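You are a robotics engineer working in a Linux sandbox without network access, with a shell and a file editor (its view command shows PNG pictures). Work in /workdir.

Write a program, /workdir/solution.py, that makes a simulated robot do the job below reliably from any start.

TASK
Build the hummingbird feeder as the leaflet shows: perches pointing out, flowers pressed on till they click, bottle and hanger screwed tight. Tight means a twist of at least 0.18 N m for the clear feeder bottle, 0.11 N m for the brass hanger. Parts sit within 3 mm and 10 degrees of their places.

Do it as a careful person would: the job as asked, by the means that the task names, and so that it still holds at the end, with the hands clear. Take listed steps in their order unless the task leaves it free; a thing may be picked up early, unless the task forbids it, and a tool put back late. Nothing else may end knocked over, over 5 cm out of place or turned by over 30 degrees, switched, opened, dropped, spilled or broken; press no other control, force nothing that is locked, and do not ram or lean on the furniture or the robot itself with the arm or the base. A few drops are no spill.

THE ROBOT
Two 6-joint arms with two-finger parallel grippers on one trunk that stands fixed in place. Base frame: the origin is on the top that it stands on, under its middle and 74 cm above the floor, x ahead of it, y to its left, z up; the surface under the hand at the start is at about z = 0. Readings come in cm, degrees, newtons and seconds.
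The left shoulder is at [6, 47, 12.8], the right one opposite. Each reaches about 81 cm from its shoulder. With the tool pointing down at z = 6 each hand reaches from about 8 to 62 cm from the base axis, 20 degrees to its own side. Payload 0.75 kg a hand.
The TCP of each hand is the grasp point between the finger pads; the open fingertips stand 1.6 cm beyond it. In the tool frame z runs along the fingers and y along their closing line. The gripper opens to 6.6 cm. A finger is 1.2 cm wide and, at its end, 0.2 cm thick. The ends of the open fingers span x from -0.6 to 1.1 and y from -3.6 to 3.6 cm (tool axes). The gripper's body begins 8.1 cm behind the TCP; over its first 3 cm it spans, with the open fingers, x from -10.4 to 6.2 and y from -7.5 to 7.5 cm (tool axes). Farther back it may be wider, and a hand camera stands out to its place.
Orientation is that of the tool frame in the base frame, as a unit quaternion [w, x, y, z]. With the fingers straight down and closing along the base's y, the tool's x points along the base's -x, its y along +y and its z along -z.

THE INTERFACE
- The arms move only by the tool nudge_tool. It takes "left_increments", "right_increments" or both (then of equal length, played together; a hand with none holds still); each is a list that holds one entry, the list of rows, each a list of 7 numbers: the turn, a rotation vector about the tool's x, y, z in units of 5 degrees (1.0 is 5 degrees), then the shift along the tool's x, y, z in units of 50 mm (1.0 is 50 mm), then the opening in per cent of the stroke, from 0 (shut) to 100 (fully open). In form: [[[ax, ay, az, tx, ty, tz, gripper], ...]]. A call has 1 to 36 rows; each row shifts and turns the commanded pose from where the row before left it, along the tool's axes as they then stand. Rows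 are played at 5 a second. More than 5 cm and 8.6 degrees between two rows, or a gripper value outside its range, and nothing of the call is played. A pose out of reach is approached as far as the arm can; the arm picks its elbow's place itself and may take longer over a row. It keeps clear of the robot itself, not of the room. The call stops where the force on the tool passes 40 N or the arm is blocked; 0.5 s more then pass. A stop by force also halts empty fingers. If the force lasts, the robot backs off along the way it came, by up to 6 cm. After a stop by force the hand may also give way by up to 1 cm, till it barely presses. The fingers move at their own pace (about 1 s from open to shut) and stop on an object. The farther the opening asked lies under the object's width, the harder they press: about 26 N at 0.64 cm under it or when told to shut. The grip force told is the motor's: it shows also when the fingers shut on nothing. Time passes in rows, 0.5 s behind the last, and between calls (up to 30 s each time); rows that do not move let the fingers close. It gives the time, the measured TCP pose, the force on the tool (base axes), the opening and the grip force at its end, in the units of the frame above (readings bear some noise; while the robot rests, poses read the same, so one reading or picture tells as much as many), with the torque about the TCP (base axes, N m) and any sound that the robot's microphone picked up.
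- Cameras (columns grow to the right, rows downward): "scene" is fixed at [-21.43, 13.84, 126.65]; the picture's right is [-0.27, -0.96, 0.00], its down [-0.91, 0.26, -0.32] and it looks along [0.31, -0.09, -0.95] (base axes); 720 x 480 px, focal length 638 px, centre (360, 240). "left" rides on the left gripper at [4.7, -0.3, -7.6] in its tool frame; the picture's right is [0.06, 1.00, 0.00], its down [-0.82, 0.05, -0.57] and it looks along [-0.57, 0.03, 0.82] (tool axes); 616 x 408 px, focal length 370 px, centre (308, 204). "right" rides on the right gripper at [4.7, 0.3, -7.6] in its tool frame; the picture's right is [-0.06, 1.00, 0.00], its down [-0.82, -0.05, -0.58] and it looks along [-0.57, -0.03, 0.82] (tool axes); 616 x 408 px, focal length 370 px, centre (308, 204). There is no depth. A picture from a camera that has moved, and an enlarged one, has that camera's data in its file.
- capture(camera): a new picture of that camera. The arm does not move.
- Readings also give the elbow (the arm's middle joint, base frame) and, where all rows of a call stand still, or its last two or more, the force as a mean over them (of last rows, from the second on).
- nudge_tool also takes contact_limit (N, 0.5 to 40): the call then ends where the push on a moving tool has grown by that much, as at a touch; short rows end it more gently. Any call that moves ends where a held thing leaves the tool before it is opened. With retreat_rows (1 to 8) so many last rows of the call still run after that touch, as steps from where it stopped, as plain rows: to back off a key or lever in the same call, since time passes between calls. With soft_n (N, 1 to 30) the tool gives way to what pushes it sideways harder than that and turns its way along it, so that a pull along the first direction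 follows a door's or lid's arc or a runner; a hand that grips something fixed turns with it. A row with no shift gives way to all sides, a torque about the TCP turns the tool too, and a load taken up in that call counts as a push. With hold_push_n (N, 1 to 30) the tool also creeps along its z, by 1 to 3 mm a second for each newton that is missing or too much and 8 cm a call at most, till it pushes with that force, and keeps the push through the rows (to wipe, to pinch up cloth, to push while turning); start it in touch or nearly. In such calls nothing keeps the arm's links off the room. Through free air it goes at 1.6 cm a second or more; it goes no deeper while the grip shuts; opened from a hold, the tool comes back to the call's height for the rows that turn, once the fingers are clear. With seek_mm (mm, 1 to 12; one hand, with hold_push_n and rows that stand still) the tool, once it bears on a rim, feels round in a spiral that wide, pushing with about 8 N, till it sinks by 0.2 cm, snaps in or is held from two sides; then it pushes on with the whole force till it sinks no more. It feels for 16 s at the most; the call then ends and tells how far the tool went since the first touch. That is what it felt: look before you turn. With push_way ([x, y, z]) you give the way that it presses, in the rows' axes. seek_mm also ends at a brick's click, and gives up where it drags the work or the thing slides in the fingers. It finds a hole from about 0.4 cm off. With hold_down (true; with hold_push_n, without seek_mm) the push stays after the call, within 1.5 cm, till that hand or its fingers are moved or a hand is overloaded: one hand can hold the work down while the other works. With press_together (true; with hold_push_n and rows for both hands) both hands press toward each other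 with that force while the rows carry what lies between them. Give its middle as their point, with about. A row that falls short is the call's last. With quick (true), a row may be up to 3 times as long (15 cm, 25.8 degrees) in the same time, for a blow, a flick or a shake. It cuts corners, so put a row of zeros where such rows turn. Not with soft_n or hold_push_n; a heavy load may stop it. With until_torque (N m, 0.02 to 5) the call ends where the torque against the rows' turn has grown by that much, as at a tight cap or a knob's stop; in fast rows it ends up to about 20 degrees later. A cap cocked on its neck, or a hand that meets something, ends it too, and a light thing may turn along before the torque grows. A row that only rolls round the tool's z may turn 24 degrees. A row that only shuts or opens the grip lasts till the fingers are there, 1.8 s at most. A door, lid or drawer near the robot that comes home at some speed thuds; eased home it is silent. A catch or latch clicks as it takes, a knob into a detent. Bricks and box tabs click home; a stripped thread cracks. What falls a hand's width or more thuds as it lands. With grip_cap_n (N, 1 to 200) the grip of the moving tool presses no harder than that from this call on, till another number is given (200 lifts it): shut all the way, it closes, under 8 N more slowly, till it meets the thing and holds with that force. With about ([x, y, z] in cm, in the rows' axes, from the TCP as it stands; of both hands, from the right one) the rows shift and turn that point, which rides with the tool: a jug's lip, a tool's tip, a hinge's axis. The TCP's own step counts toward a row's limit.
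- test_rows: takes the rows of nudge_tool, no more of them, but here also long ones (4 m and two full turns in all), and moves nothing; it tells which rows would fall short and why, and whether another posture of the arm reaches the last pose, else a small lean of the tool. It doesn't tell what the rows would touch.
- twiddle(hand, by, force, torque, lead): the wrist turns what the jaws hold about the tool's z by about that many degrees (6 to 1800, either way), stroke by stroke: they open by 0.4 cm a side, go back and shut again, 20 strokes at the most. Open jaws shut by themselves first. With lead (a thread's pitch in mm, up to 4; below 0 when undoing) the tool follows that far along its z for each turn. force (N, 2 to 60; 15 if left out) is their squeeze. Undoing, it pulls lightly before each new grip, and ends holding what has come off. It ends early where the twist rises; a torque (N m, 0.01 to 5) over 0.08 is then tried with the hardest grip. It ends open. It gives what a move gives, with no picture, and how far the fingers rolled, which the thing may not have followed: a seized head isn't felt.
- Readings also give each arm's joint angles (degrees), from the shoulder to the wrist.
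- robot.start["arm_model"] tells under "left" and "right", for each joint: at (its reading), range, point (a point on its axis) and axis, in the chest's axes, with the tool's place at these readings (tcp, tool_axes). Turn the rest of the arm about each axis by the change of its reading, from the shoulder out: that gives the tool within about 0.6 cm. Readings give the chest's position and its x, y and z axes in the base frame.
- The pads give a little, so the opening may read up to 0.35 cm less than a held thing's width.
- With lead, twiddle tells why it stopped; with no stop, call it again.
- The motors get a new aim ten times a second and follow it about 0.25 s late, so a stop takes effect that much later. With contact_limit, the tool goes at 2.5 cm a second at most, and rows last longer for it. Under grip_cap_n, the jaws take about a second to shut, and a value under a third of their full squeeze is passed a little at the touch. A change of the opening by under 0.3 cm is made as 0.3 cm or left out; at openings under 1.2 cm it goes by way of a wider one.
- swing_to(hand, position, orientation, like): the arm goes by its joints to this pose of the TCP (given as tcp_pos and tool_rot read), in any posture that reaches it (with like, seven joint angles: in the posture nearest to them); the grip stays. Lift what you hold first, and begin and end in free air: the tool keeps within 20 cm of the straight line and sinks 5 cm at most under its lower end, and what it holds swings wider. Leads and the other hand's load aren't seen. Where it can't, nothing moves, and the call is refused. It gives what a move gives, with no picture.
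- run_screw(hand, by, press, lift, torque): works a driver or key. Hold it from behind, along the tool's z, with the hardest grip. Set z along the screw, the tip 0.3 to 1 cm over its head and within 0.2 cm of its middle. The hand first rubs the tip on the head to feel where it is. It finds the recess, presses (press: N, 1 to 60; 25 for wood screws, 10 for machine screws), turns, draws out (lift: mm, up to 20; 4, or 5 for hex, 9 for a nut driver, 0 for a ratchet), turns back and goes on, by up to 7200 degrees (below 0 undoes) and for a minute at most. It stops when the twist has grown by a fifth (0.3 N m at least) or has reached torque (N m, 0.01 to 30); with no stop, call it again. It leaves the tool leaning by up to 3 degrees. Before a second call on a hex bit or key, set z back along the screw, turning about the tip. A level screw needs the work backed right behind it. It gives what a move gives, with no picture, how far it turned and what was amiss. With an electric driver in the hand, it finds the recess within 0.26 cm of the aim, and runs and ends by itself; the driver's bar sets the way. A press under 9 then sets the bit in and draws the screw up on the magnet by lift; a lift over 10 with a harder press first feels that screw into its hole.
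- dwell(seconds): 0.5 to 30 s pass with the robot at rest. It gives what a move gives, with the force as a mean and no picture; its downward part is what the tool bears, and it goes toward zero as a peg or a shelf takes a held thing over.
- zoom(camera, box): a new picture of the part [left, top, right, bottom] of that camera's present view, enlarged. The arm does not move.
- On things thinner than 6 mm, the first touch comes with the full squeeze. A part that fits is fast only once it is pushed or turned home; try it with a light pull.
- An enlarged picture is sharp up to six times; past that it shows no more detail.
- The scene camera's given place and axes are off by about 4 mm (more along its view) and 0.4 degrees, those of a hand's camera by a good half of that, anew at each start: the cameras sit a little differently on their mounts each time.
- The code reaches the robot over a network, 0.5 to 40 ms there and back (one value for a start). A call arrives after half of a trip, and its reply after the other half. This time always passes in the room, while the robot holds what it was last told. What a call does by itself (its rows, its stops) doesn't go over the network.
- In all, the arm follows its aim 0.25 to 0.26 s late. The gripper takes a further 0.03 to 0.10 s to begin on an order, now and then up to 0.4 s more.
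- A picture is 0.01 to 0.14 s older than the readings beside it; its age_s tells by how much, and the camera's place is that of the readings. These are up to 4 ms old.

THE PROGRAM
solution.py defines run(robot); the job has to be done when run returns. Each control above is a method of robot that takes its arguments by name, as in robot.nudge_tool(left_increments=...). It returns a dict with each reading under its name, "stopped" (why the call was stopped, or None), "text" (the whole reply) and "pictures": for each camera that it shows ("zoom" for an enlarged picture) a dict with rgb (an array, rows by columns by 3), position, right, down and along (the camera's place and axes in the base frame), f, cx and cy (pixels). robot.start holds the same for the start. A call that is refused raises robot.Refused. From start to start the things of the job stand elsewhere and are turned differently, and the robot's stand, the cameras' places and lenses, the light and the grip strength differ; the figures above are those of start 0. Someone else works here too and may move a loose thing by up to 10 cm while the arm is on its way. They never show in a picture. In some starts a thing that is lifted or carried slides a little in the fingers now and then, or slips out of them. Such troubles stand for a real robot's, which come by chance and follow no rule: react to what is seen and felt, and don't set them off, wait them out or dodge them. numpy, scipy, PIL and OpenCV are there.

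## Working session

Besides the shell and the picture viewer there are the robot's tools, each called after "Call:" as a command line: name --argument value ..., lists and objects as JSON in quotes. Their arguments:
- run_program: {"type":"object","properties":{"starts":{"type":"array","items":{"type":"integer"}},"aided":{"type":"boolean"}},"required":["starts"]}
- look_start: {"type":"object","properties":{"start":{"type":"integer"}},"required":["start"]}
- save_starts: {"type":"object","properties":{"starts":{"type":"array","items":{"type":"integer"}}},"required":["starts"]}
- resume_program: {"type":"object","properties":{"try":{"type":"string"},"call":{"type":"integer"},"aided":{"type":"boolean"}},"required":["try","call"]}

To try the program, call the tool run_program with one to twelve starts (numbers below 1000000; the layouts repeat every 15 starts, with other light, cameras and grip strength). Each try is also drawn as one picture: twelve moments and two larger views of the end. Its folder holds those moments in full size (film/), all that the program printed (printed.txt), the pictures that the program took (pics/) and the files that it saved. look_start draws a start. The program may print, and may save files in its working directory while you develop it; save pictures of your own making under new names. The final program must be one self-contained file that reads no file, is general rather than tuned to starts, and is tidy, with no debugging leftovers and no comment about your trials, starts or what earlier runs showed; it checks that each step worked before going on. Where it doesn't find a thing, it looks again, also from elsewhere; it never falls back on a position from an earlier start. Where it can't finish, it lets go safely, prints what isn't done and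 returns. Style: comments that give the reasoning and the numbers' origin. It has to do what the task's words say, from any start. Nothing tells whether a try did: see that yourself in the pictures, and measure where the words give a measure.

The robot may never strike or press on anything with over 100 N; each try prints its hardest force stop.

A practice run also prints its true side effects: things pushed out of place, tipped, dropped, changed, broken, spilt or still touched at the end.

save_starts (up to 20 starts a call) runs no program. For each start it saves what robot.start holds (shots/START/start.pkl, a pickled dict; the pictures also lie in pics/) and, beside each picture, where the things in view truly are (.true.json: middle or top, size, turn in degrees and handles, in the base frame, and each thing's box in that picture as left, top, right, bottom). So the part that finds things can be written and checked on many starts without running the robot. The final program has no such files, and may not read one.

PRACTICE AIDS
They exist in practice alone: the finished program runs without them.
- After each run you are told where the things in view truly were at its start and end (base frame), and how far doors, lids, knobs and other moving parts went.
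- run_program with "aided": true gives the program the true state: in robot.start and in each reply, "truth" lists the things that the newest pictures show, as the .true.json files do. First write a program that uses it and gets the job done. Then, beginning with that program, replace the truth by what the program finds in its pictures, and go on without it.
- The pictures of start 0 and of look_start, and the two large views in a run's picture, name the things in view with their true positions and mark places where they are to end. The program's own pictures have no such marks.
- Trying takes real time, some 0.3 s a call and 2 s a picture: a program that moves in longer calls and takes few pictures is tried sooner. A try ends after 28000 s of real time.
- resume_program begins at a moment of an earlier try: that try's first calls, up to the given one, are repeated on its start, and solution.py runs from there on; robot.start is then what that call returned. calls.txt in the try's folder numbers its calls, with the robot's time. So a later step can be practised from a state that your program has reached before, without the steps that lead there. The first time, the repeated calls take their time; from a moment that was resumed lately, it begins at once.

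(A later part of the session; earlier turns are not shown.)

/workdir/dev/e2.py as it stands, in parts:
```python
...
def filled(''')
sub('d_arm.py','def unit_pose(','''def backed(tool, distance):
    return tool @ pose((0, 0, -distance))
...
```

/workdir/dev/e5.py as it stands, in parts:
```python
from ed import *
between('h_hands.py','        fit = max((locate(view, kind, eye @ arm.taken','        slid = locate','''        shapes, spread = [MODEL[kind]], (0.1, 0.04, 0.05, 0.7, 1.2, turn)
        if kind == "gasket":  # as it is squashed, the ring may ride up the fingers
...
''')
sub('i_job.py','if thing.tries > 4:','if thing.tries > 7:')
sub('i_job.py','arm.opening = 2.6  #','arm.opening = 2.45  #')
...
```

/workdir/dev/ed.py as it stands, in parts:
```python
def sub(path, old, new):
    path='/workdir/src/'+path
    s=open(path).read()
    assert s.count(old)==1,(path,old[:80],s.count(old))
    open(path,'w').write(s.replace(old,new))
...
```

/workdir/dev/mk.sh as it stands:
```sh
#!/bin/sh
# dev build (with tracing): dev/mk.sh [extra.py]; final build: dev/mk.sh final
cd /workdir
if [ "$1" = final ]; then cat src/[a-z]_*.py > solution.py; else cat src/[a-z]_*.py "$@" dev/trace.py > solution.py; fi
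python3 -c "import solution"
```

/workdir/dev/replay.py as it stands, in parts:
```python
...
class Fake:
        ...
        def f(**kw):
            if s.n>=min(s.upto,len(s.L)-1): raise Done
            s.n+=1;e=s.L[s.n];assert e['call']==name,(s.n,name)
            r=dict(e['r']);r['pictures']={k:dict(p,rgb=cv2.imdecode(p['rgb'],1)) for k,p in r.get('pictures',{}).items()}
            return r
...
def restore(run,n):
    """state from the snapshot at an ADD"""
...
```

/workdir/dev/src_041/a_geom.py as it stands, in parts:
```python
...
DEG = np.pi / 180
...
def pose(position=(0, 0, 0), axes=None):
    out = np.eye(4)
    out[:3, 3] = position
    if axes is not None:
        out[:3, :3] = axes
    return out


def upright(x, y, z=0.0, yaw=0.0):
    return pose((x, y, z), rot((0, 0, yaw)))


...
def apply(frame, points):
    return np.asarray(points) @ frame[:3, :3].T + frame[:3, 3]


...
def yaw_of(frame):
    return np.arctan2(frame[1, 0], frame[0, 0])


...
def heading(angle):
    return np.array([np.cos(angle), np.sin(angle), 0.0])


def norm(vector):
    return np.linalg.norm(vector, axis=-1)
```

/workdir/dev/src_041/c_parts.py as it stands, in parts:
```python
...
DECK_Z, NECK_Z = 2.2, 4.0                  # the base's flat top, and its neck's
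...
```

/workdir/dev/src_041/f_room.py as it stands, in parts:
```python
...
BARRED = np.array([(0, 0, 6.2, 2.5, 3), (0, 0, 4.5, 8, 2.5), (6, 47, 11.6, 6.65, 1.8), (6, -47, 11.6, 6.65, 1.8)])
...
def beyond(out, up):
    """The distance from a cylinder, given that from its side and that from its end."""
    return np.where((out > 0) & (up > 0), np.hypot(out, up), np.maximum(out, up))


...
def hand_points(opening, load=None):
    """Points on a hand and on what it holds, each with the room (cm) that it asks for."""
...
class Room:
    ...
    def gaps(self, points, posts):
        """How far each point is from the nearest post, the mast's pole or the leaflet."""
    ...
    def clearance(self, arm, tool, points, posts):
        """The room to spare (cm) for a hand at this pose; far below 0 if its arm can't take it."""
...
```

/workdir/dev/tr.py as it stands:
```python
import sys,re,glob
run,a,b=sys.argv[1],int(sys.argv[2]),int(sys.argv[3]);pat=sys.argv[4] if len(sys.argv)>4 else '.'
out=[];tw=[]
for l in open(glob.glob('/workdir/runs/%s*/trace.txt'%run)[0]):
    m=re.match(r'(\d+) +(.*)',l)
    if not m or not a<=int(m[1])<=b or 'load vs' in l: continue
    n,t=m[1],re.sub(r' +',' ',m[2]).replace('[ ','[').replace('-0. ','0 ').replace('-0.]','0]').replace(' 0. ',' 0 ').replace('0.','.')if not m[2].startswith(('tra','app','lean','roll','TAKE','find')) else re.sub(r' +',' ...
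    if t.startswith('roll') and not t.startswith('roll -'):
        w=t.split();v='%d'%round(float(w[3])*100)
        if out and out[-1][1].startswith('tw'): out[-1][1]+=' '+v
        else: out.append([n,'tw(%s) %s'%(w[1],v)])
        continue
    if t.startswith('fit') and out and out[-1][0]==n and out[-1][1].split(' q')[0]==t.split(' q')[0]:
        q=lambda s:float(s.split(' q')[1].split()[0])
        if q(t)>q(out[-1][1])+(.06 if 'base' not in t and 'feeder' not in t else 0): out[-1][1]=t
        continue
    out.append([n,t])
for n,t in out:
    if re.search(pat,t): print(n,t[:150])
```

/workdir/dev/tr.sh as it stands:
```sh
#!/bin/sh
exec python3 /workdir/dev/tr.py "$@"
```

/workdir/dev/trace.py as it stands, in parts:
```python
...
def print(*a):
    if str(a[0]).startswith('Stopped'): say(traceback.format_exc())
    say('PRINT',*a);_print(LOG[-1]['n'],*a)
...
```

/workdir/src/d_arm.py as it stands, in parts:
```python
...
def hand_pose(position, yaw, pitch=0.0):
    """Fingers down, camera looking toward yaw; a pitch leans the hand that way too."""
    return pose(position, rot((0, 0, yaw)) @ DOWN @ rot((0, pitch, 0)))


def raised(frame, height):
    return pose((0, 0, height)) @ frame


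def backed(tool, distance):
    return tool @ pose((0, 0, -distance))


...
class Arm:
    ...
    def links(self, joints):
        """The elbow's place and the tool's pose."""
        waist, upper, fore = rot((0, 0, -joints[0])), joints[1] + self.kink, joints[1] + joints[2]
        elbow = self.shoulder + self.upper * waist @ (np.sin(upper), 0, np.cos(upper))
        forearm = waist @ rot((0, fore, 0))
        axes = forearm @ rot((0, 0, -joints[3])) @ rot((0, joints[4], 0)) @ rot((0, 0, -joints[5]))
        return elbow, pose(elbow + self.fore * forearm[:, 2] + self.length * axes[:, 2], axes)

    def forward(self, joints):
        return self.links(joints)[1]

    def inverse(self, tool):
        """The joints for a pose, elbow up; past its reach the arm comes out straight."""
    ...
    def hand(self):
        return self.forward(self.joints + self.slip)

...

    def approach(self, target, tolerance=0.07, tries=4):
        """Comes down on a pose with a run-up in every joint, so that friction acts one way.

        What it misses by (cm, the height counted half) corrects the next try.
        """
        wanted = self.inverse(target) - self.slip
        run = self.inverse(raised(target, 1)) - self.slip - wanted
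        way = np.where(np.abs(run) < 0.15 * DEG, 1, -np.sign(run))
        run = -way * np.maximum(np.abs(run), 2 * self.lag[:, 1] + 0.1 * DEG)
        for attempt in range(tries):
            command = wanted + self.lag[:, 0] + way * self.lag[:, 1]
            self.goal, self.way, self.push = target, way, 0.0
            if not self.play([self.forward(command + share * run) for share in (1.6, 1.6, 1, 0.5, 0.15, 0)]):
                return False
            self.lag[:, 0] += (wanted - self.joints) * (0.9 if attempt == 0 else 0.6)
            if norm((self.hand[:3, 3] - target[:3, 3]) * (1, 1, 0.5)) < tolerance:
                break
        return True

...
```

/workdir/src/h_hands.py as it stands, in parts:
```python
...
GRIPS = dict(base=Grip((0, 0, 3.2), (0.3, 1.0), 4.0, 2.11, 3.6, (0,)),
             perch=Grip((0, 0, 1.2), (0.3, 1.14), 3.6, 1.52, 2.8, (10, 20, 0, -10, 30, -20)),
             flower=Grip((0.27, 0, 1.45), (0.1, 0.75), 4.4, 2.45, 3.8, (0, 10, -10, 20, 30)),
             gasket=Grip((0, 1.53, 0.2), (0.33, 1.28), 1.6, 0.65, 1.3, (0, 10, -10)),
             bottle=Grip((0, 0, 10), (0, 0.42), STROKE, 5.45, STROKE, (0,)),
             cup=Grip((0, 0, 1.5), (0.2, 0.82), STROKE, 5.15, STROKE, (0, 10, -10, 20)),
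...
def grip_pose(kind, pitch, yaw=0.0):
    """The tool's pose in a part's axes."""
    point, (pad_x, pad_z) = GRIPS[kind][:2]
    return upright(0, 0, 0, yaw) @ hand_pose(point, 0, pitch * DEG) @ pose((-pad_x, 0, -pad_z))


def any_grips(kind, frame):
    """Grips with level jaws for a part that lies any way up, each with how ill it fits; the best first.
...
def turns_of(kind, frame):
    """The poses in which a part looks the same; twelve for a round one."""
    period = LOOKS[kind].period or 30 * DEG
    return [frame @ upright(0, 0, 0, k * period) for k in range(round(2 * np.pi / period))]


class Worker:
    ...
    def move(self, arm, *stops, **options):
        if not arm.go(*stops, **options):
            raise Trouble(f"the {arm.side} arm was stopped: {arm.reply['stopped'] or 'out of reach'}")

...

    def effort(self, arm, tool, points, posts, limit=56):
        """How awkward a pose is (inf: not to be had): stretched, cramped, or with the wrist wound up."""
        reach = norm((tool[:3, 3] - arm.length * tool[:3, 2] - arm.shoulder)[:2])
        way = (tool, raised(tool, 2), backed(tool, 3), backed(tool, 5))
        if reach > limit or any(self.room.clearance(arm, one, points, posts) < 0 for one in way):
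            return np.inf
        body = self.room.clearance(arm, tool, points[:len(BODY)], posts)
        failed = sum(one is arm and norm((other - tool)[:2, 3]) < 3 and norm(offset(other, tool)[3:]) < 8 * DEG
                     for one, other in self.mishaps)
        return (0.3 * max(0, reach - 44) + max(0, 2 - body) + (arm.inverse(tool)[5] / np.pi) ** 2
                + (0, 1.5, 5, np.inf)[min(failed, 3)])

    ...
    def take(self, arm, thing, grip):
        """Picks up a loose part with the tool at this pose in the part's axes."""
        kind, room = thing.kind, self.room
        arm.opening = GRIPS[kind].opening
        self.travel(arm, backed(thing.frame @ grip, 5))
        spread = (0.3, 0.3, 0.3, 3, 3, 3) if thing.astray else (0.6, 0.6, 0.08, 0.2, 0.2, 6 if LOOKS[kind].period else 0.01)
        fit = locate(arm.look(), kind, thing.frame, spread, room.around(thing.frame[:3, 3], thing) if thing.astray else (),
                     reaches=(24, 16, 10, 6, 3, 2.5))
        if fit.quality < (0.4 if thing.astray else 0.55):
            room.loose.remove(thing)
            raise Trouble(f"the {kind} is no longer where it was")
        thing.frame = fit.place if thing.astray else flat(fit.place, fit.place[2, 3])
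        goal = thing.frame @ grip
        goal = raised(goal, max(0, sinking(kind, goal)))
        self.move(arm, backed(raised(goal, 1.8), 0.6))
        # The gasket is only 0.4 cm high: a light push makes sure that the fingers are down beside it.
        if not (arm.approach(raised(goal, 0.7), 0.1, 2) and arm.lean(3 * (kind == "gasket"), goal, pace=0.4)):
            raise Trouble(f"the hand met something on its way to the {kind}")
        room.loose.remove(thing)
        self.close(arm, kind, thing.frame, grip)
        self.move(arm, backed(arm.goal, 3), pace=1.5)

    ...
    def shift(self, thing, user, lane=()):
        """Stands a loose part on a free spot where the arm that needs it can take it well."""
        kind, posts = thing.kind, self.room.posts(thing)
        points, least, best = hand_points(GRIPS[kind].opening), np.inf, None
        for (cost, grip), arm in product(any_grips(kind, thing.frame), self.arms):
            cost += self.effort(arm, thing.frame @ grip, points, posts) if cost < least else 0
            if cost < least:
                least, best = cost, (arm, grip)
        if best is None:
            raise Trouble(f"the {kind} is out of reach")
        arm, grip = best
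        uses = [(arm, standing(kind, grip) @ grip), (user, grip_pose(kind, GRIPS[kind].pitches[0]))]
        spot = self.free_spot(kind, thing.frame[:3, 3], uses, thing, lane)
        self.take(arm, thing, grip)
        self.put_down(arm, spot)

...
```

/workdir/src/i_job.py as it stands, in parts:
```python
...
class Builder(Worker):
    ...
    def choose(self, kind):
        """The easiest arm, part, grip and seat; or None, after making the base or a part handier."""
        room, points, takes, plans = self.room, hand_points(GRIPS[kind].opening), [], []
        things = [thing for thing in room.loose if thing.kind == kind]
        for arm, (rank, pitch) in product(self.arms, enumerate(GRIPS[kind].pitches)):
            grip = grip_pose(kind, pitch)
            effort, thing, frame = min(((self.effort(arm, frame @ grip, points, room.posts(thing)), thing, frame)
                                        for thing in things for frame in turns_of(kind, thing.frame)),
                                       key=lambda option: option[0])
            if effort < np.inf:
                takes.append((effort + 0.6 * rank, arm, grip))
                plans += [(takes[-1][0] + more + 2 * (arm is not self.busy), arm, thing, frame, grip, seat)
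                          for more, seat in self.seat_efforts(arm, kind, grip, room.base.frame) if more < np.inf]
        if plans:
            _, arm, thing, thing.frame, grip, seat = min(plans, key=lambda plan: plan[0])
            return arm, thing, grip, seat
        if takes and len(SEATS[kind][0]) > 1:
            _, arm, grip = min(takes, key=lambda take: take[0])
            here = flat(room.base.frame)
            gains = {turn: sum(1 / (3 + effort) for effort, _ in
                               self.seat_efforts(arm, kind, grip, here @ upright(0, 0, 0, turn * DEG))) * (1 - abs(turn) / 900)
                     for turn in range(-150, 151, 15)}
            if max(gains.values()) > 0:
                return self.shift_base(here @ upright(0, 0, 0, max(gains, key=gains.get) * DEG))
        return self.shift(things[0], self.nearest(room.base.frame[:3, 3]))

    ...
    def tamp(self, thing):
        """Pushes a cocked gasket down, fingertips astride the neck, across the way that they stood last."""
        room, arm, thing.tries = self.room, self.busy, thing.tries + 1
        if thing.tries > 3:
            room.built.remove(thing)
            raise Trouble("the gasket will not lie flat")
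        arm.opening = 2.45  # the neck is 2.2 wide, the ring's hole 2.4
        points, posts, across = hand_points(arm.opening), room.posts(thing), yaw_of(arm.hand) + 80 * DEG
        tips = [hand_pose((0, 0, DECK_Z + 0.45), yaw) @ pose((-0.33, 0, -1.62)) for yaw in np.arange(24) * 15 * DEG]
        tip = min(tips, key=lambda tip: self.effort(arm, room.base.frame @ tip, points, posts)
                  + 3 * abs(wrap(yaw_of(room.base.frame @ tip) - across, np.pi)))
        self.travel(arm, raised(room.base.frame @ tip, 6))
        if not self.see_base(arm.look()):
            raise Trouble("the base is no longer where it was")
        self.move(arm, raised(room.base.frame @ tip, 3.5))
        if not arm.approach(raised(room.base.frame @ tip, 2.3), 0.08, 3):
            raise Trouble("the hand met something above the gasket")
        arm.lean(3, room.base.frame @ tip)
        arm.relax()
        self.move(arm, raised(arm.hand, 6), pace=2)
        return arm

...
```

```bash
cd /workdir; cp -r src dev/src_042; cat src/f_room.py; dev/tr.sh 042_start125 44 46 | cut -c1-250 | grep -E "calib|find fl"; dev/tr.sh 042_start125 250 268 | cut -c1-170
```

```text
# ----------------------------------------------------------------------------
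# The room: what stands where, and ways for a hand through it.
# ----------------------------------------------------------------------------

class Trouble(Exception):
    """A step did not go as planned."""


def ring_of(radius, post):
    return [(*(radius * heading(k * FIFTH))[:2], *post) for k in range(5)]


# Upright posts (x, y, radius, top) that enclose each thing, in its own axes.
POSTS = {kind: np.array(posts, float) for kind, posts in dict(
    base=[(0, 0, 6.2, DECK_Z), (0, 0, 1.15, NECK_Z), *ring_of(PEG_R, (1.3, TAB_Z)),
          *ring_of(PEG_R, (0.5, PEG_Z)), *ring_of(NIPPLE_R, (0.4, NIPPLE_Z))],
    perch=[(0, 0, 1.1, 1.6), (1.9, 0, 0.6, 0.6), *((3.14, y, 0.55, 0.75) for y in (-1.7, -0.85, 0, 0.85, 1.7))],
    flower=[(0, 0, 1.4, 1.6)], gasket=[(0, 0, 1.9, 0.4)], cup=[(0, 0, 2.7, 2)],
    rest=[(0, 0, 4.3, 0.8), *((x, 0, 0.8, RIDGE_Z) for x in (-2.3, 2.3))],
    bottle=[(0, 0, 2.8, LID_Z), (0, 0, 0.8, STUD_Z)], hanger=[(0, 0, 1.35, 4.2)]).items()}
# The robot's own mast (foot, clamp) and the feet and turrets of its arms.
FIXED = np.array([(0, 0, 5, 4), (0, 0, 4.5, 10), *((6, y, *post) for y in (47, -47) for post in ((10.3, 2), (6, 17)))])
POLE = np.array([(0, 0, 8), (-17, 0, 60)])
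ROBOT = [*(Solid(lathe([(radius, 0), (radius, top)], 12, pose((x, y, 0))), DARK) for x, y, radius, top in FIXED),
         Solid(np.vstack([lathe([(2.3, 0)], 12, pose(POLE[0] + share * (POLE[1] - POLE[0]))) for share in (0, 0.3)]), DARK)]
# The robot won't let a hand into these bands round them (x, y, radius, middle, half height; mapped with test_rows).
BARRED = np.array([(0, 0, 6.2, 2.5, 3), (0, 0, 4.5, 8, 2.5), (6, 47, 11.6, 6.65, 1.8), (6, -47, 11.6, 6.65, 1.8)])


def posts_of(kind, frame):
    if tilt_of(frame) > 5 * DEG:
        solids = [solid.moved(frame) for solid in MODEL[kind]]
        return np.array([(*solid.middle[:2], solid.radius, solid.points[:, 2].max()) for solid in solids])
    return np.insert(apply(frame, POSTS[kind][:, [0, 1, 3]]), 2, POSTS[kind][:, 2], axis=1)


def radius_of(kind):
    return (norm(POSTS[kind][:, :2]) + POSTS[kind][:, 2]).max()


def beyond(out, up):
    """The distance from a cylinder, given that from its side and that from its end."""
    return np.where((out > 0) & (up > 0), np.hypot(out, up), np.maximum(out, up))


def filled(xs, ys, zs):
    return block(*(np.linspace(low, high, int((high - low) / 2.2) + 2) for low, high in (xs, ys, zs)))


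# The gripper's rail, the mount behind it, the camera and the wrist, in the tool's axes.
BODY = np.vstack([filled((-2.7, 2.7), (-7.5, 7.5), (-11, -8.1)), filled((-10.4, -2.7), (-3, 3), (-15, -10.5)),
                  filled((2.7, 6.2), (-2.5, 2.5), (-10, -7.5)), filled((-3, 3), (-3, 3), (-22, -13))])


def hand_points(opening, load=None):
    """Points on a hand and on what it holds, each with the room (cm) that it asks for."""
    points = [np.c_[BODY, np.full(len(BODY), 0.9)]]
    for back in (0, 0.8, 1.8, 3, 4.5, 6):  # the fingers grow wider and thicker from the tip
        ys = opening / 2 + np.array([0.1 * back, 0.25 + 0.32 * back])
        finger = block(np.linspace(-0.14 - 0.37 * back, 0.81 + 0.25 * back, 3), np.r_[ys, -ys], [1.62 - back])
        points.append(np.c_[finger, np.full(len(finger), 0.15 + 0.08 * back)])
    for x, y, radius, top in POSTS[load.kind] if load else ():
        held = lathe([(radius, z) for z in np.linspace(0, top, int(top / 3) + 2)], 8, load.frame @ pose((x, y, 0)))
        points.append(np.c_[held, np.zeros(len(held))])
    return np.vstack(points)


class Thing:
    """Its frame is in the room when loose, on the base when built in, in the tool when held."""

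    def __init__(self, kind, frame, astray=False):
        self.kind, self.frame, self.astray, self.fast, self.tries = kind, frame, astray, False, 0


class Room:
    def __init__(self):
        self.base = self.leaflet = self.rest = None
        self.loose, self.built = [], []

    def placed(self, without=None, base=None):
        """The kind and pose of all things but one; with base, as if the feeder stood at that pose."""
        base = self.base.frame if base is None else base
        placed = [(self.base, base), *((thing, base @ thing.frame) for thing in self.built),
                  *((thing, thing.frame) for thing in (self.rest, *self.loose) if thing)]
        return [(thing.kind, frame) for thing, frame in placed if thing is not without]

    def posts(self, without=None, base=None):
        return np.vstack([FIXED, *(posts_of(kind, frame) for kind, frame in self.placed(without, base))])

    def around(self, point, without=None):
        """What may hide a part at this point, or be taken for it."""
        return [(kind, frame) for kind, frame in self.placed(without)
                if norm((frame[:3, 3] - point)[:2]) < radius_of(kind) + 8]

    def count(self, kind):
        return sum(thing.kind == kind for thing in self.loose + self.built)

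    def free_seats(self, kind):
        return [seat for seat in SEATS[kind][0] if all(
            thing.kind != kind or norm(thing.frame[:2, 3] - seat[:2, 3]) > 1 for thing in self.built)]

    def gaps(self, points, posts):
        """How far each point is from the nearest post, the mast's pole or the leaflet."""
        gap = beyond(norm(points[:, None, :2] - posts[:, :2]) - posts[:, 2], points[:, 2:] - posts[:, 3]).min(1)
        along = (POLE[1] - POLE[0]) / norm(POLE[1] - POLE[0])
        gap = np.minimum(gap, norm(np.cross(points - POLE[0], along)) - 2.3)
        if self.leaflet is not None:
            x, y, z = apply(inv(self.leaflet), points).T
            faces = [(z - 1) * np.sin(LEAN) - x * np.cos(LEAN), -x, np.abs(y) - 22, z - 26.5, x - 19.3]
            gap = np.minimum(gap, np.max(faces, axis=0) - 0.7)  # its place is known less well
        return gap

    def clearance(self, arm, tool, points, posts):
        """The room to spare (cm) for a hand at this pose; far below 0 if its arm can't take it."""
        joints = arm.inverse(tool) - arm.slip
        elbow = arm.links(joints)[0]
        # A nearly straight arm is weak, and an elbow that leans far back may meet a wall.
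        if (((joints < arm.range[0] + 3 * DEG) | (joints > arm.range[1] - 3 * DEG)).any() or joints[2] < 24 * DEG
                or abs(elbow[1]) > abs(arm.shoulder[1]) + 10 or elbow[0] < arm.shoulder[0] - 16):
            return -10.0
        placed, told = (apply(frame, points[:, :3]) for frame in (tool, arm.forward(joints)))
        barred = beyond(norm(told[:, None, :2] - BARRED[:, :2]) - BARRED[:, 2], np.abs(told[:, 2:] - BARRED[:, 3]) - BARRED[:, 4])
        barred[points[:, 3] == 0] = np.inf  # the robot knows nothing of a load
        table = placed[:, 2] + 0.6 * (points[:, 3] < 0.5)  # fingertips and loads go right down to it
        return (np.min([self.gaps(placed, posts), barred.min(1), table], axis=0) - points[:, 3]).min()

    def route(self, arm, goal):
        """The stops of the lowest, plainest way to a pose that keeps 1.2 cm to spare, or None."""
        points, posts, start = hand_points(max(arm.opening, arm.width), arm.load), self.posts(), arm.hand
        spare = [self.clearance(arm, tool, points, posts) for tool in (start, goal)]
        if spare[1] < 0:
            return None

        def need(tool):
            """Less room will do near an end that has less itself."""
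            return min(1.2, *(least - 0.2 + max(0, norm(end[:3, 3] - tool[:3, 3]) - 3) * max(0.25, -least / 3)
                              for least, end in zip(spare, (start, goal))))

        def free(stops):
            tools = arm.path([start, *stops], 2.0)
            return all(self.clearance(arm, tool, points, posts) > need(tool) for tool in tools[::-3] + tools)

        for via in (None, (22, 24), (20, 10), (30, 36), (14, 20), (24, 0)):
            for height in (0, 9, 13, 17, 21, 26, 31):
                above = [raised(end, max(0, height - end[2, 3])) for end in (start, goal)]
                if via is None:
                    ways = [above]
                else:
                    middle = [pose((via[0], arm.sign * via[1], max(height, 9)), end[:3, :3]) for end in (start, goal)]
                    ways = [middle, [above[0], *middle, above[1]], [above[0], *middle], [*middle, above[1]]]
                for way in ways:
                    if free([*way, goal]):
                        return [*way, goal]
        return None
45 calib [.9 1.2 .9 .5 1.7 2.2 .9 1.3 .8 1. .9 1.5 1.4 .8] [17.88 5.42] [array([-.6, -.1, -.2, 1.8, -.8, -1.7]), array([-.7, .2, .1, 1.8, -1.1, -2.2])]
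45 find flower (-0.7 12.6) (3.4 27.0) (2.8 20.5) (10.7 22.0) (5.1 35.3)
250 travel left p[22. 3.4 7.9] e[0.1 1.1 0.9] F[1. -0.5 4.3] w2.29 yaw -12
251 fit flower q.87 [-1. .3 2.8 .9 -1.4 .2]
251 fit base q.96 [.1 -.4 -.1 0 . -.1]
251 miss .19
252 approach x1 p[22.1 3.3 5.3] e[0.3 -0.5 -0.2] F[1.2 -1.3 5.1] w2.29
253 fit flower q.82 [. 0 . .1 .1 -.1]
253 fit base q.97 [.1 .4 0 0 . .4]
253 miss .04
254 lean 0 p[22.1 3.1 4.9] e[0.5 -2.2 3.9] F[0. -2.4 12.7] w2.29
255 lean 4 p[22. 3.3 4.3] e[-0.4 -0.6 -2.4] F[0.16 0.06 9.63] w2.28
256 lean 4 p[22.1 3.2 4.2] e[-0.2 -1. 1.2] F[1.7 -4.8 12.5] w2.28
257 !! None heard: snap
257 lean 10 p[22.1 3.3 4.1] e[-0.3 -0.5 0.6] F[0.88 -2.09 16.27] w2.28
259 grip 3.8 w 3.78 .1
261 fit base q.93 [.1 -.1 .2 0 0 . ]
261 fit flower q.92 [-.2 -.1 .7 .1 -.1 -.1]
261 ADD flower cpu 56
261 SHIFT flower
261 PRINT Trouble: the flower is out of reach.
261 RECOVER
263 grip 3.8 w 3.78 .1
265 travel left p[18. 6. 23.3] e[0.3 0.8 -0. ] F[0.5 -1.1 -5.1] w6.58 yaw 0
266 fit base q.97 [-.1 .2 -.3 0 0 . ]
266 ADD flower cpu 58
266 SHIFT flower
266 PRINT Trouble: the flower is out of reach.
266 RECOVER
268 grip 6.6 w 6.58 .0
```

```bash
cd /workdir; dev/tr.sh 042_start126 470 600 | cut -c1-150 | grep -v "fit base"
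```

```text
470 fit flower q.59 [.1 0 .1 0 -.2 -.2]
470 miss .05
471 lean 0 p[16.1 -3.7 5. ] e[0.5 -1.1 5.7] F[0.8 -0.8 11. ] w2.26
474 fit flower q.75 [.1 0 0 0 -.2 -.3]
474 miss .10
476 approach x2 p[16.1 -3.6 5.3] e[-0. 0.4 0.2] F[0.3 -3. 3.9] w2.26
477 fit flower q.64 [.1 0 .1 0 -.2 -.2]
477 miss .05
478 lean 0 p[16.1 -3.5 4.3] e[-0.7 1.2 -0.5] F[0.1 -3.2 3.9] w2.26
479 lean 4 p[16.1 -3.6 4.2] e[-0.5 0.2 2.8] F[-0.7 5.92 9.34] w2.26
480 lean 10 p[16.1 -3.6 4.2] e[-0.5 0.2 2.6] F[0.8 -2.75 16.1 ] w2.26
481 !! None heard: snap
481 lean 15 p[16.1 -3.6 4.1] e[-0.7 0.6 2. ] F[1.37 -5.51 18.98] w2.26
483 grip 3.8 w 3.77 .0
485 fit flower q.82 [-.8 -.1 1.8 0 -.3 .8]
485 SHIFT BASE [17.73 13.62 0 . 0 . ] [17.95 -.77]
486 travel left p[17. 1. 9.] e[-0.3 0.4 -1.6] F[3.1 -13.8 -0.9] w4.06 yaw -71
489 approach x1 p[17.1 1. 4.4] e[-0.2 -0.8 1.6] F[0.9 -0.3 4.2] w4.06
490 grip 0 w 2.11 29.2
494 grip 3.6 w 3.61 .0
496 ADD gasket cpu 87
496 TAKE gasket right [3.53 -16.19] pitch 0 lean 0
497 travel left p[29.3 46.5 30.2] e[-6.9 -4.5 1.7] F[-4.5 1.1 -5.8] w3.61 yaw 0
498 travel right p[2.6 -15.5 8.2] e[2. -3.6 -1.1] F[0.2 -7.1 -1. ] w1.59 yaw 59
499 fit gasket q.92 [1.5 -1.4 -.8 0 0 0 ]
501 approach x1 p[2.7 -15.1 3.8] e[0.8 -0.1 -1.2] F[0.2 -1.4 1.4] w1.59
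502 lean 3 p[2.7 -15.1 3.3] e[1.1 0. 0.8] F[-0.6 2.67 11.84] w1.61
503 grip 0 w .7 29.3
505 fit gasket q.91 [.6 .2 .7 -1.6 2.7 0 ]
506 travel right p[16.9 -1.8 8. ] e[-0.3 -0.1 -1.2] F[-4.2 -12. -2. ] w0.70 yaw 139
507 fit gasket q.78 [. 0 0 -.1 .3 0 ]
507 miss .06
508 approach x1 p[16.9 -1.7 5.7] e[0.2 0.2 -0.9] F[1. 0.3 4.1] w0.70
509 fit gasket q.71 [. 0 . -.2 .3 0 ]
509 miss .06
511 grip 1.3 w 1.3 .1
513 fit gasket q.18 [. .4 .4 0 0 . ]
513 ADD gasket cpu 89
513 PRINT Trouble: there is no free way for the right arm.
513 RECOVER
515 grip 2.45 w 2.39 .0
517 travel right p[17.9 -0.7 23.6] e[-1.2 -0.2 2. ] F[0.3 3.9 -3.5] w6.55 yaw 210
518 ADD gasket cpu 90
518 PRINT Trouble: there is no free way for the right arm.
518 RECOVER
520 grip 2.45 w 2.42 .0
522 travel right p[17.9 -0.8 23.5] e[-0.4 -0.8 1.3] F[0.7 2.1 4.8] w6.60 yaw 210
523 ADD gasket cpu 91
523 PRINT Trouble: there is no free way for the right arm.
523 RECOVER
525 grip 2.45 w 2.44 .0
527 travel right p[17.9 -0.7 23.4] e[-0.7 0.3 0.8] F[-0.1 1.3 4.5] w6.60 yaw 210
528 ADD gasket cpu 91
528 PRINT Trouble: the gasket will not lie flat.
528 RECOVER
530 grip 6.6 w 6.6 .0
532 travel right p[18. -0.8 23.4] e[0.7 -1.5 0.5] F[3.4 15. 5.6] w6.60 yaw 210
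533 SEARCH gasket [17.96 -.72 23.16]
534 travel right p[30.3 -46.9 30.1] e[3. 1.2 1. ] F[-4.9 0.1 -6.8] w6.60 yaw 0
535 travel left p[18.4 -0.8 24.5] e[9.1 -2.9 -6.8] F[-5.7 15. -7.7] w6.60 yaw 30
537 travel left p[29.3 46.9 29.9] e[-6.6 -0.7 -1.1] F[-6.4 -0.5 -4.9] w6.60 yaw 0
538 travel right p[18.2 -0.9 25.4] e[0.9 -3.2 0.9] F[-1.6 -14.6 -8.5] w6.60 yaw 180
540 travel right p[18.1 -0.5 25.2] e[1.8 -0.1 -0.6] F[3. 15.7 6.6] w6.60 yaw 240
541 find gasket (18.2 -0.7 up)
541 blobs [18.8 -.5 3.5] [24.8 -3.5 2. ] [23.8 4. 2. ] [16. 6. 2.] [9. -1.2 3.5]
542 travel right p[17.6 -2.8 12. ] e[1.1 0.9 0.3] F[0.8 2.1 4. ] w6.60 yaw 60
544 travel right p[20.2 -2.7 12.1] e[-0.1 0.8 1. ] F[-4.2 -10. -2.3] w6.60 yaw 120
546 travel right p[30.2 -46.8 30.1] e[2.2 2.1 1.3] F[-6.4 0.5 -6.7] w6.60 yaw 0
547 travel left p[19.6 2.1 11.2] e[4. -2.9 -5.6] F[-3.5 10.2 -1.2] w6.60 yaw -90
548 blobs [18.5 -1.2 3.7]
548 anyhow gasket 3 [18.5 -1.25 3.7 ] -> [18.11 -.88 3.18] tilt 27 14s
548 fit gasket q.96 [-.1 .1 0 -.2 .2 0 ]
548 truth []
548 ADD gasket cpu 110
549 travel left p[18. -1.2 10.2] e[0.2 -0.5 -0.6] F[-3.8 13. -2.3] w2.44 yaw -102
552 approach x1 p[18. -1.2 6.6] e[0.2 -0.7 -0.5] F[0.8 -1.9 4.2] w2.44
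553 lean 3 p[17.9 -1.2 4.3] e[-0.9 -0.8 -0.8] F[0.64 -2.78 7. ] w2.44
556 fit gasket q.92 [.6 .5 -.2 -.1 0 0 ]
556 ADD bottle cpu 110
556 TAKE bottle right [19.18 -15.49] pitch 0 lean 0
557 travel left p[29.2 46.5 29.9] e[-7.7 -5.4 -1.1] F[-4. 0.2 -6.1] w2.44 yaw 0
558 travel right p[19.3 -15.8 15.5] e[1.7 -3.3 0.5] F[0.5 1.4 3.9] w6.60 yaw 57
559 fit bottle q.85 [-1.2 -.9 -2.7 0 . 0 ]
561 approach x1 p[19.2 -15.7 10.8] e[0.6 -0.1 -0.5] F[0.4 1.3 3.9] w6.60
562 lean 0 p[19.3 -15.7 10.1] e[0.9 -0.7 -0.2] F[-0.4 0.3 4.7] w6.60
563 grip 0 w 5.46 28.7
565 fit bottle q.74 [.7 .4 3.2 .3 -.3 0 ]
566 travel right p[17.9 -0.7 16.1] e[-1.9 0.9 -5.3] F[-2.9 -14.1 -4.5] w5.46 yaw 78
567 fit bottle q.79 [.2 .7 3.4 .4 -.1 0 ]
567 miss .25
571 approach x4 p[18.1 -0.7 14.3] e[0.3 0.3 -0.1] F[-1.3 -1.9 2.5] w5.46
572 fit bottle q.82 [.2 1. 3.5 .6 -.1 0 ]
572 miss .18
576 approach x4 p[18.1 -0.9 14.3] e[0.1 -0.3 0.3] F[0.6 -0.2 3.3] w5.46
577 fit bottle q.82 [. .1 0 0 0 0 ]
577 miss .10
581 approach x4 p[18.2 -0.8 14.2] e[1.1 -0.2 -1. ] F[-1. -2.8 1.2] w5.46
582 fit bottle q.82 [.1 .1 0 0 0 0 ]
582 miss .03
583 lean 0 p[18.1 -0.9 13.4] e[0.4 -1.3 -0.8] F[0.8 3. 0.4] w5.46
584 lean 6 p[18.2 -0.9 13.3] e[0.9 -1.1 -1.3] F[-0.76 -4.78 4.98] w5.46
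585 tw(20) 2 0 3 -1 2 3 7 3
594 grip 6.6 w 6.58 .0
596 fit feeder0 q.64 [1. -.1 -.4 0 .1 .2]
596 fit bottle q.72 [-.6 0 5.7 0 .3 0 ]
596 ADD bottle cpu 113
598 travel right p[18.1 -1. 18.1] e[-0.3 0.2 1.4] F[2.7 12.9 3.1] w6.58 yaw 219
599 fit feeder0 q.76 [-.3 -.7 -.5 .1 .1 0 ]
599 fit bottle q.70 [-.4 .1 5.1 -.1 .1 0 ]
```

```bash
cd /workdir/dev; cat > t20.py <<'EOF'
from replay import *
B=restore('042_start126',513);room=B.room;arm=B.busy;print(arm.side,arm.hand[:3,3],[t.kind for t in room.built][-2:])
thing=room.built[-1]
arm.opening=2.45;arm.width=1.3
points, posts, across = hand_points(arm.opening), room.posts(thing), yaw_of(arm.hand) + 80 * DEG
tips = [hand_pose((0, 0, DECK_Z + 0.45), yaw) @ pose((-0.33, 0, -1.62)) for yaw in np.arange(24) * 15 * DEG]
for t in tips:
    T=room.base.frame@t
    print('%.0f'%(yaw_of(T)/DEG),'%.2f'%B.effort(arm,T,points,posts),['%.2f'%room.clearance(arm,x,points,posts) for x in (T,raised(T,2),raised(T,6))],(arm.inverse(T)/DEG).round(0)[5])
EOF
python3 t20.py
```

```text
right [16.94 -1.49 10.55] ['flower', 'gasket']
78 inf ['-10.00', '-10.00', '-10.00'] -177.0
93 inf ['-0.07', '0.50', '4.50'] -162.0
108 inf ['-0.08', '0.50', '4.50'] -147.0
123 inf ['-0.08', '0.50', '4.50'] -132.0
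138 inf ['-0.08', '0.50', '4.50'] -117.0
153 inf ['-0.08', '0.50', '4.50'] -102.0
168 inf ['-0.08', '0.50', '4.50'] -87.0
-177 inf ['-0.08', '0.50', '4.50'] -72.0
-162 inf ['-0.08', '0.50', '4.50'] -57.0
-147 inf ['-0.08', '0.50', '4.50'] -42.0
-132 inf ['-0.08', '0.50', '4.50'] -27.0
-117 inf ['-0.08', '0.50', '4.50'] -12.0
-102 inf ['-0.08', '0.50', '4.50'] 3.0
-87 inf ['-0.08', '0.50', '4.50'] 18.0
-72 inf ['-0.08', '0.50', '4.50'] 33.0
-57 inf ['-0.08', '0.50', '4.50'] 48.0
-42 inf ['-0.08', '0.50', '4.50'] 63.0
-27 inf ['-0.08', '0.50', '4.50'] 78.0
-12 inf ['-0.08', '0.50', '4.50'] 93.0
3 inf ['-0.08', '0.50', '4.50'] 108.0
18 inf ['-0.08', '0.50', '4.50'] 123.0
33 inf ['-0.08', '0.50', '4.50'] 138.0
48 inf ['-0.08', '0.50', '4.50'] 153.0
63 inf ['-0.08', '0.50', '4.50'] 168.0
```

```bash
cd /workdir/dev; cat > t21.py <<'EOF'
from replay import *
B=restore('042_start125',261);room=B.room;arm=B.arms[0]
thing=[t for t in room.loose if t.kind=='flower'][0];print(thing.frame[:3,3],arm.slip/DEG,arm.range/DEG)
kind='flower';points=hand_points(GRIPS[kind].opening);posts=room.posts(thing)
def why(tool):
    joints = arm.inverse(tool) - arm.slip
    elbow = arm.links(joints)[0]
    lim=np.minimum(joints-arm.range[0],arm.range[1]-joints)/DEG
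    placed, told = (apply(frame, points[:, :3]) for frame in (tool, arm.forward(joints)))
    barred = beyond(norm(told[:, None, :2] - BARRED[:, :2]) - BARRED[:, 2], np.abs(told[:, 2:] - BARRED[:, 3]) - BARRED[:, 4]).min(1)
    table = placed[:, 2] + 0.6 * (points[:, 3] < 0.5)
    return np.array([(lim.min()-3)/10,(57-abs(elbow[1])),elbow[0]+10,(room.gaps(placed,posts)-points[:,3]).min(),(barred-points[:,3]).min(),(table-points[:,3]).min()]),lim.argmin()
R=[]
for cost,grip in any_grips(kind,thing.frame):
    tool=thing.frame@grip
    W=[why(t) for t in (tool, raised(tool, 2), backed(tool, 3), backed(tool, 5))]
    m=np.min([w[0] for w in W],0);R.append((m.min(),cost,m,[w[0].min().round(2) for w in W],W[0][1],tool))
R.sort(key=lambda r:-r[0])
np.set_printoptions(precision=2,suppress=True,linewidth=200)
for r in R[:12]: print('%.2f cost %.1f'%r[:2],r[2],np.array(r[3]),r[4],r[5][:3,2],r[5][:3,0])
EOF
python3 t21.py
```

```text
[ 5.14 35.31  0.  ] [-0.63 -0.12 -0.16  1.82 -0.77 -1.74] [[-175. -104.    2. -175. -105. -175.]
 [ 175.   70.  178.  175.  126.  175.]]
-0.13 cost 5.3 [ 3.42 19.26 15.5   0.48 -0.13  0.81] [ 0.48 -0.13  1.56  2.55] 2 [ 0.    0.72 -0.69] [0.   0.69 0.72]
-0.25 cost 4.6 [ 3.42 19.23 14.84  0.57 -0.25  0.81] [ 0.57 -0.25  1.52  2.45] 2 [ 0.08  0.72 -0.69] [0.07 0.69 0.72]
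-0.37 cost 4.5 [ 3.3  15.77 15.63  0.51 -0.37  1.07] [ 0.36 -0.37  1.13  2.03] 2 [ 0.    0.62 -0.79] [0.   0.79 0.62]
-0.40 cost 3.8 [ 3.3  15.75 15.2   0.59 -0.4   1.07] [ 0.46 -0.4   1.08  1.94] 2 [ 0.07  0.61 -0.79] [0.08 0.78 0.62]
-0.41 cost 3.0 [ 2.9  12.07 15.58  0.64 -0.41  1.03] [-0.06 -0.41  0.66  1.39] 2 [ 0.05  0.5  -0.87] [0.09 0.86 0.5 ]
-0.41 cost 4.5 [ 3.29 15.67 14.78  0.35 -0.41  1.07] [ 0.28 -0.41  0.91  1.77] 2 [ 0.13  0.6  -0.79] [0.17 0.77 0.62]
-0.43 cost 6.1 [ 3.44 19.21 16.14  0.25 -0.43  0.81] [ 0.25 -0.43  1.31  2.29] 2 [-0.07  0.72 -0.69] [-0.07  0.69  0.72]
-0.45 cost 5.3 [ 3.43 19.12 14.19  0.33 -0.45  0.81] [ 0.33 -0.45  1.35  2.29] 2 [ 0.15  0.7  -0.69] [0.15 0.68 0.72]
-0.47 cost 3.7 [ 2.9  12.06 15.79  0.55 -0.47  1.03] [ 0.01 -0.47  0.69  1.47] 2 [ 0.    0.5  -0.87] [0.   0.87 0.5 ]
-0.47 cost 6.1 [-0.39 18.59 16.11  0.03 -0.47  0.78] [-0.39 -0.47 -0.37 -0.36] 5 [-0.07  0.72 -0.69] [ 0.07 -0.69 -0.72]
-0.47 cost 7.7 [-0.31 21.81 16.94 -0.27 -0.47  0.46] [-0.31 -0.47 -0.28 -0.27] 5 [-0.17  0.79 -0.59] [ 0.12 -0.58 -0.81]
-0.49 cost 6.9 [-0.42 21.94 16.22 -0.02 -0.49  0.46] [-0.42 -0.49 -0.41 -0.4 ] 5 [-0.08  0.8  -0.59] [ 0.06 -0.58 -0.81]
```

```bash
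cd /workdir/dev; python3 - <<'EOF'
from ed import *
sub('d_arm.py','''    def approach(self, target, tolerance=0.07, tries=4):''','''    def approach(self, target, tolerance=0.07, tries=4, away=raised):''')
sub('d_arm.py','''run = self.inverse(raised(target, 1))''','''run = self.inverse(away(target, 1))''')
sub('h_hands.py','''        self.move(arm, backed(raised(goal, 1.8), 0.6))
''','''        self.move(arm, backed(goal, 2.4))
''')
sub('h_hands.py','''arm.approach(raised(goal, 0.7), 0.1, 2) and''','''arm.approach(backed(goal, 0.7), 0.1, 2, backed) and''')
sub('h_hands.py','''    def effort(self, arm, tool, points, posts, limit=56):
        """How awkward a pose is (inf: not to be had): stretched, cramped, or with the wrist wound up."""
''','''    def effort(self, arm, tool, points, posts, limit=56, rise=2):
        """How awkward a pose is (inf: not to be had): stretched, cramped, or with the wrist wound up.

        The hand comes along its fingers; to set a thing down, it needs room to rise as well.
        """
''')
sub('h_hands.py','''way = (tool, raised(tool, 2), backed''','''way = (tool, raised(tool, rise), backed''')
sub('h_hands.py','''cost += self.effort(arm, thing.frame @ grip, points, posts) if cost < least else 0
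            if cost < least:
                least, best = cost, (arm, grip)''','''cost += self.effort(arm, thing.frame @ grip, points, posts, rise=0) if cost < least else 0
            if cost < least:
                least, best = cost, (arm, grip)''')
sub('i_job.py','''min(((self.effort(arm, frame @ grip, points, room.posts(thing)), thing, frame)''','''min(((self.effort(arm, frame @ grip, points, room.posts(thing), rise=0), thing, frame)''')
sub('i_job.py','''self.effort(arm, room.base.frame @ tip, points, posts)
''','''self.effort(arm, raised(room.base.frame @ tip, 2), points, posts)
''')
EOF
cat > t22.py <<'EOF'
from replay import *
import sys
B=restore('042_start125',261);room=B.room
room.loose=[];room.built=[];room.base.frame=upright(30,-10);room.rest=None;room.leaflet=None
def can(kind,x,y,yaw):
    frame=upright(x,y,0,yaw);posts=room.posts();points=hand_points(GRIPS[kind].opening);arm=B.arms[int(y<0)]
    for pitch in GRIPS[kind].pitches:
        if any(B.effort(arm,f@grip_pose(kind,pitch),points,posts,rise=0)<np.inf for f in turns_of(kind,frame)): return '.'
    for cost,g in any_grips(kind,frame):
        if B.effort(arm,frame@g,points,posts,rise=0)<np.inf: return '%d'%min(9,cost)
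    return 'X'
kind=sys.argv[1];r=dict(flower=1.4,perch=1.1,cup=2.7,hanger=1.3,bottle=2.8)[kind]
for name,c,R,angs in (('turret',(6,47),10.3,range(-150,31,15)),('mast',(0,0),5,range(0,136,15))):
    print(kind,name,list(angs))
    for gap in (0,.5,1,2,3):
        print('  gap',gap,' '.join(can(kind,*(np.r_[c,0]+(R+r+gap)*heading(a*DEG))[:2],a*DEG+(0 if kind!='perch' else .7)) for a in angs))
EOF
for k in flower perch cup hanger bottle; do python3 t22.py $k > /tmp/$k.txt & done; wait; cat /tmp/{flower,perch,cup,hanger,bottle}.txt; grep -c "grip 2.45\|w2.4[0-9] yaw" ../runs/04[12]*/trace.txt | head -0; for f in ../runs/04[12]*/trace.txt; do echo -n "$(grep -c 'ADD gasket' $f) "; done
```

```text
flower turret [-150, -135, -120, -105, -90, -75, -60, -45, -30, -15, 0, 15, 30]
  gap 0 3 3 3 3 3 3 3 3 3 3 3 3 3
  gap 0.5 . . . . . . . . . . . . .
  gap 1 . . . . . . . . . . . . .
  gap 2 . . . . . . . . . . . . .
  gap 3 . . . . . . . . . . . . .
flower mast [0, 15, 30, 45, 60, 75, 90, 105, 120, 135]
  gap 0 X X X X X X X X X X
  gap 0.5 3 3 3 . . . . . . .
  gap 1 . . . . . . . . . .
  gap 2 . . . . . . . . . .
  gap 3 . . . . . . . . . .
perch turret [-150, -135, -120, -105, -90, -75, -60, -45, -30, -15, 0, 15, 30]
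  gap 0 7 7 7 7 7 7 7 7 7 7 7 7 7
  gap 0.5 6 6 6 6 6 6 6 6 6 6 6 6 6
  gap 1 5 5 5 5 5 5 5 5 5 5 5 5 5
  gap 2 3 3 3 3 3 3 3 3 3 3 3 3 3
  gap 3 . . . . . . . . . . . . .
perch mast [0, 15, 30, 45, 60, 75, 90, 105, 120, 135]
  gap 0 X X X X X X X X X X
  gap 0.5 X X X X 7 7 8 X X X
  gap 1 6 6 6 5 5 5 6 6 7 7
  gap 2 3 3 3 . . . . 3 3 3
  gap 3 . . . . . . . . . .
cup turret [-150, -135, -120, -105, -90, -75, -60, -45, -30, -15, 0, 15, 30]
  gap 0 . . . . . . . . . . . . .
  gap 0.5 . . . . . . . . . . . . .
  gap 1 . . . . . . . . . . . . .
  gap 2 . . . . . . . . . . . . .
  gap 3 . . . . . . . . . . . . .
cup mast [0, 15, 30, 45, 60, 75, 90, 105, 120, 135]
  gap 0 2 2 2 2 2 2 . . . .
  gap 0.5 1 2 2 . . . . . . .
  gap 1 . . . . . . . . . .
  gap 2 . . . . . . . . . .
  gap 3 . . . . . . . . . .
hanger turret [-150, -135, -120, -105, -90, -75, -60, -45, -30, -15, 0, 15, 30]
  gap 0 3 3 3 3 3 3 3 3 3 3 3 3 3
  gap 0.5 2 2 2 3 2 2 2 2 2 2 2 2 2
  gap 1 2 2 2 3 2 2 2 2 2 2 2 2 2
  gap 2 1 1 1 1 1 1 1 1 1 1 1 1 1
  gap 3 1 1 1 1 1 1 1 1 1 1 1 1 1
hanger mast [0, 15, 30, 45, 60, 75, 90, 105, 120, 135]
  gap 0 X X X 3 3 3 3 X X X
  gap 0.5 3 3 3 3 2 2 2 3 3 3
  gap 1 2 2 2 2 2 2 2 3 2 2
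  gap 2 1 1 1 1 1 2 2 3 2 2
  gap 3 1 1 1 1 1 1 1 1 1 1
bottle turret [-150, -135, -120, -105, -90, -75, -60, -45, -30, -15, 0, 15, 30]
  gap 0 . 1 1 1 1 1 1 1 . 1 1 1 .
  gap 0.5 . 1 1 1 1 1 1 1 . . 1 . .
  gap 1 . 1 1 1 1 1 1 1 . . . . .
  gap 2 . 1 1 1 1 1 1 1 . . . . .
  gap 3 . . 1 1 1 1 1 . . . . . .
bottle mast [0, 15, 30, 45, 60, 75, 90, 105, 120, 135]
  gap 0 . . . . . 0 1 1 2 2
  gap 0.5 . . . . . . 0 1 1 2
  gap 1 . . . . . . . 1 1 2
  gap 2 . . . . . . . . 1 1
  gap 3 . . . . . . . . 1 1
2 2 2 2 2 2 2 1 1 1 1 2 2 2 2 0 6 1 
```

```bash
cd /workdir; dev/mk.sh
```

```text
(no output)
```

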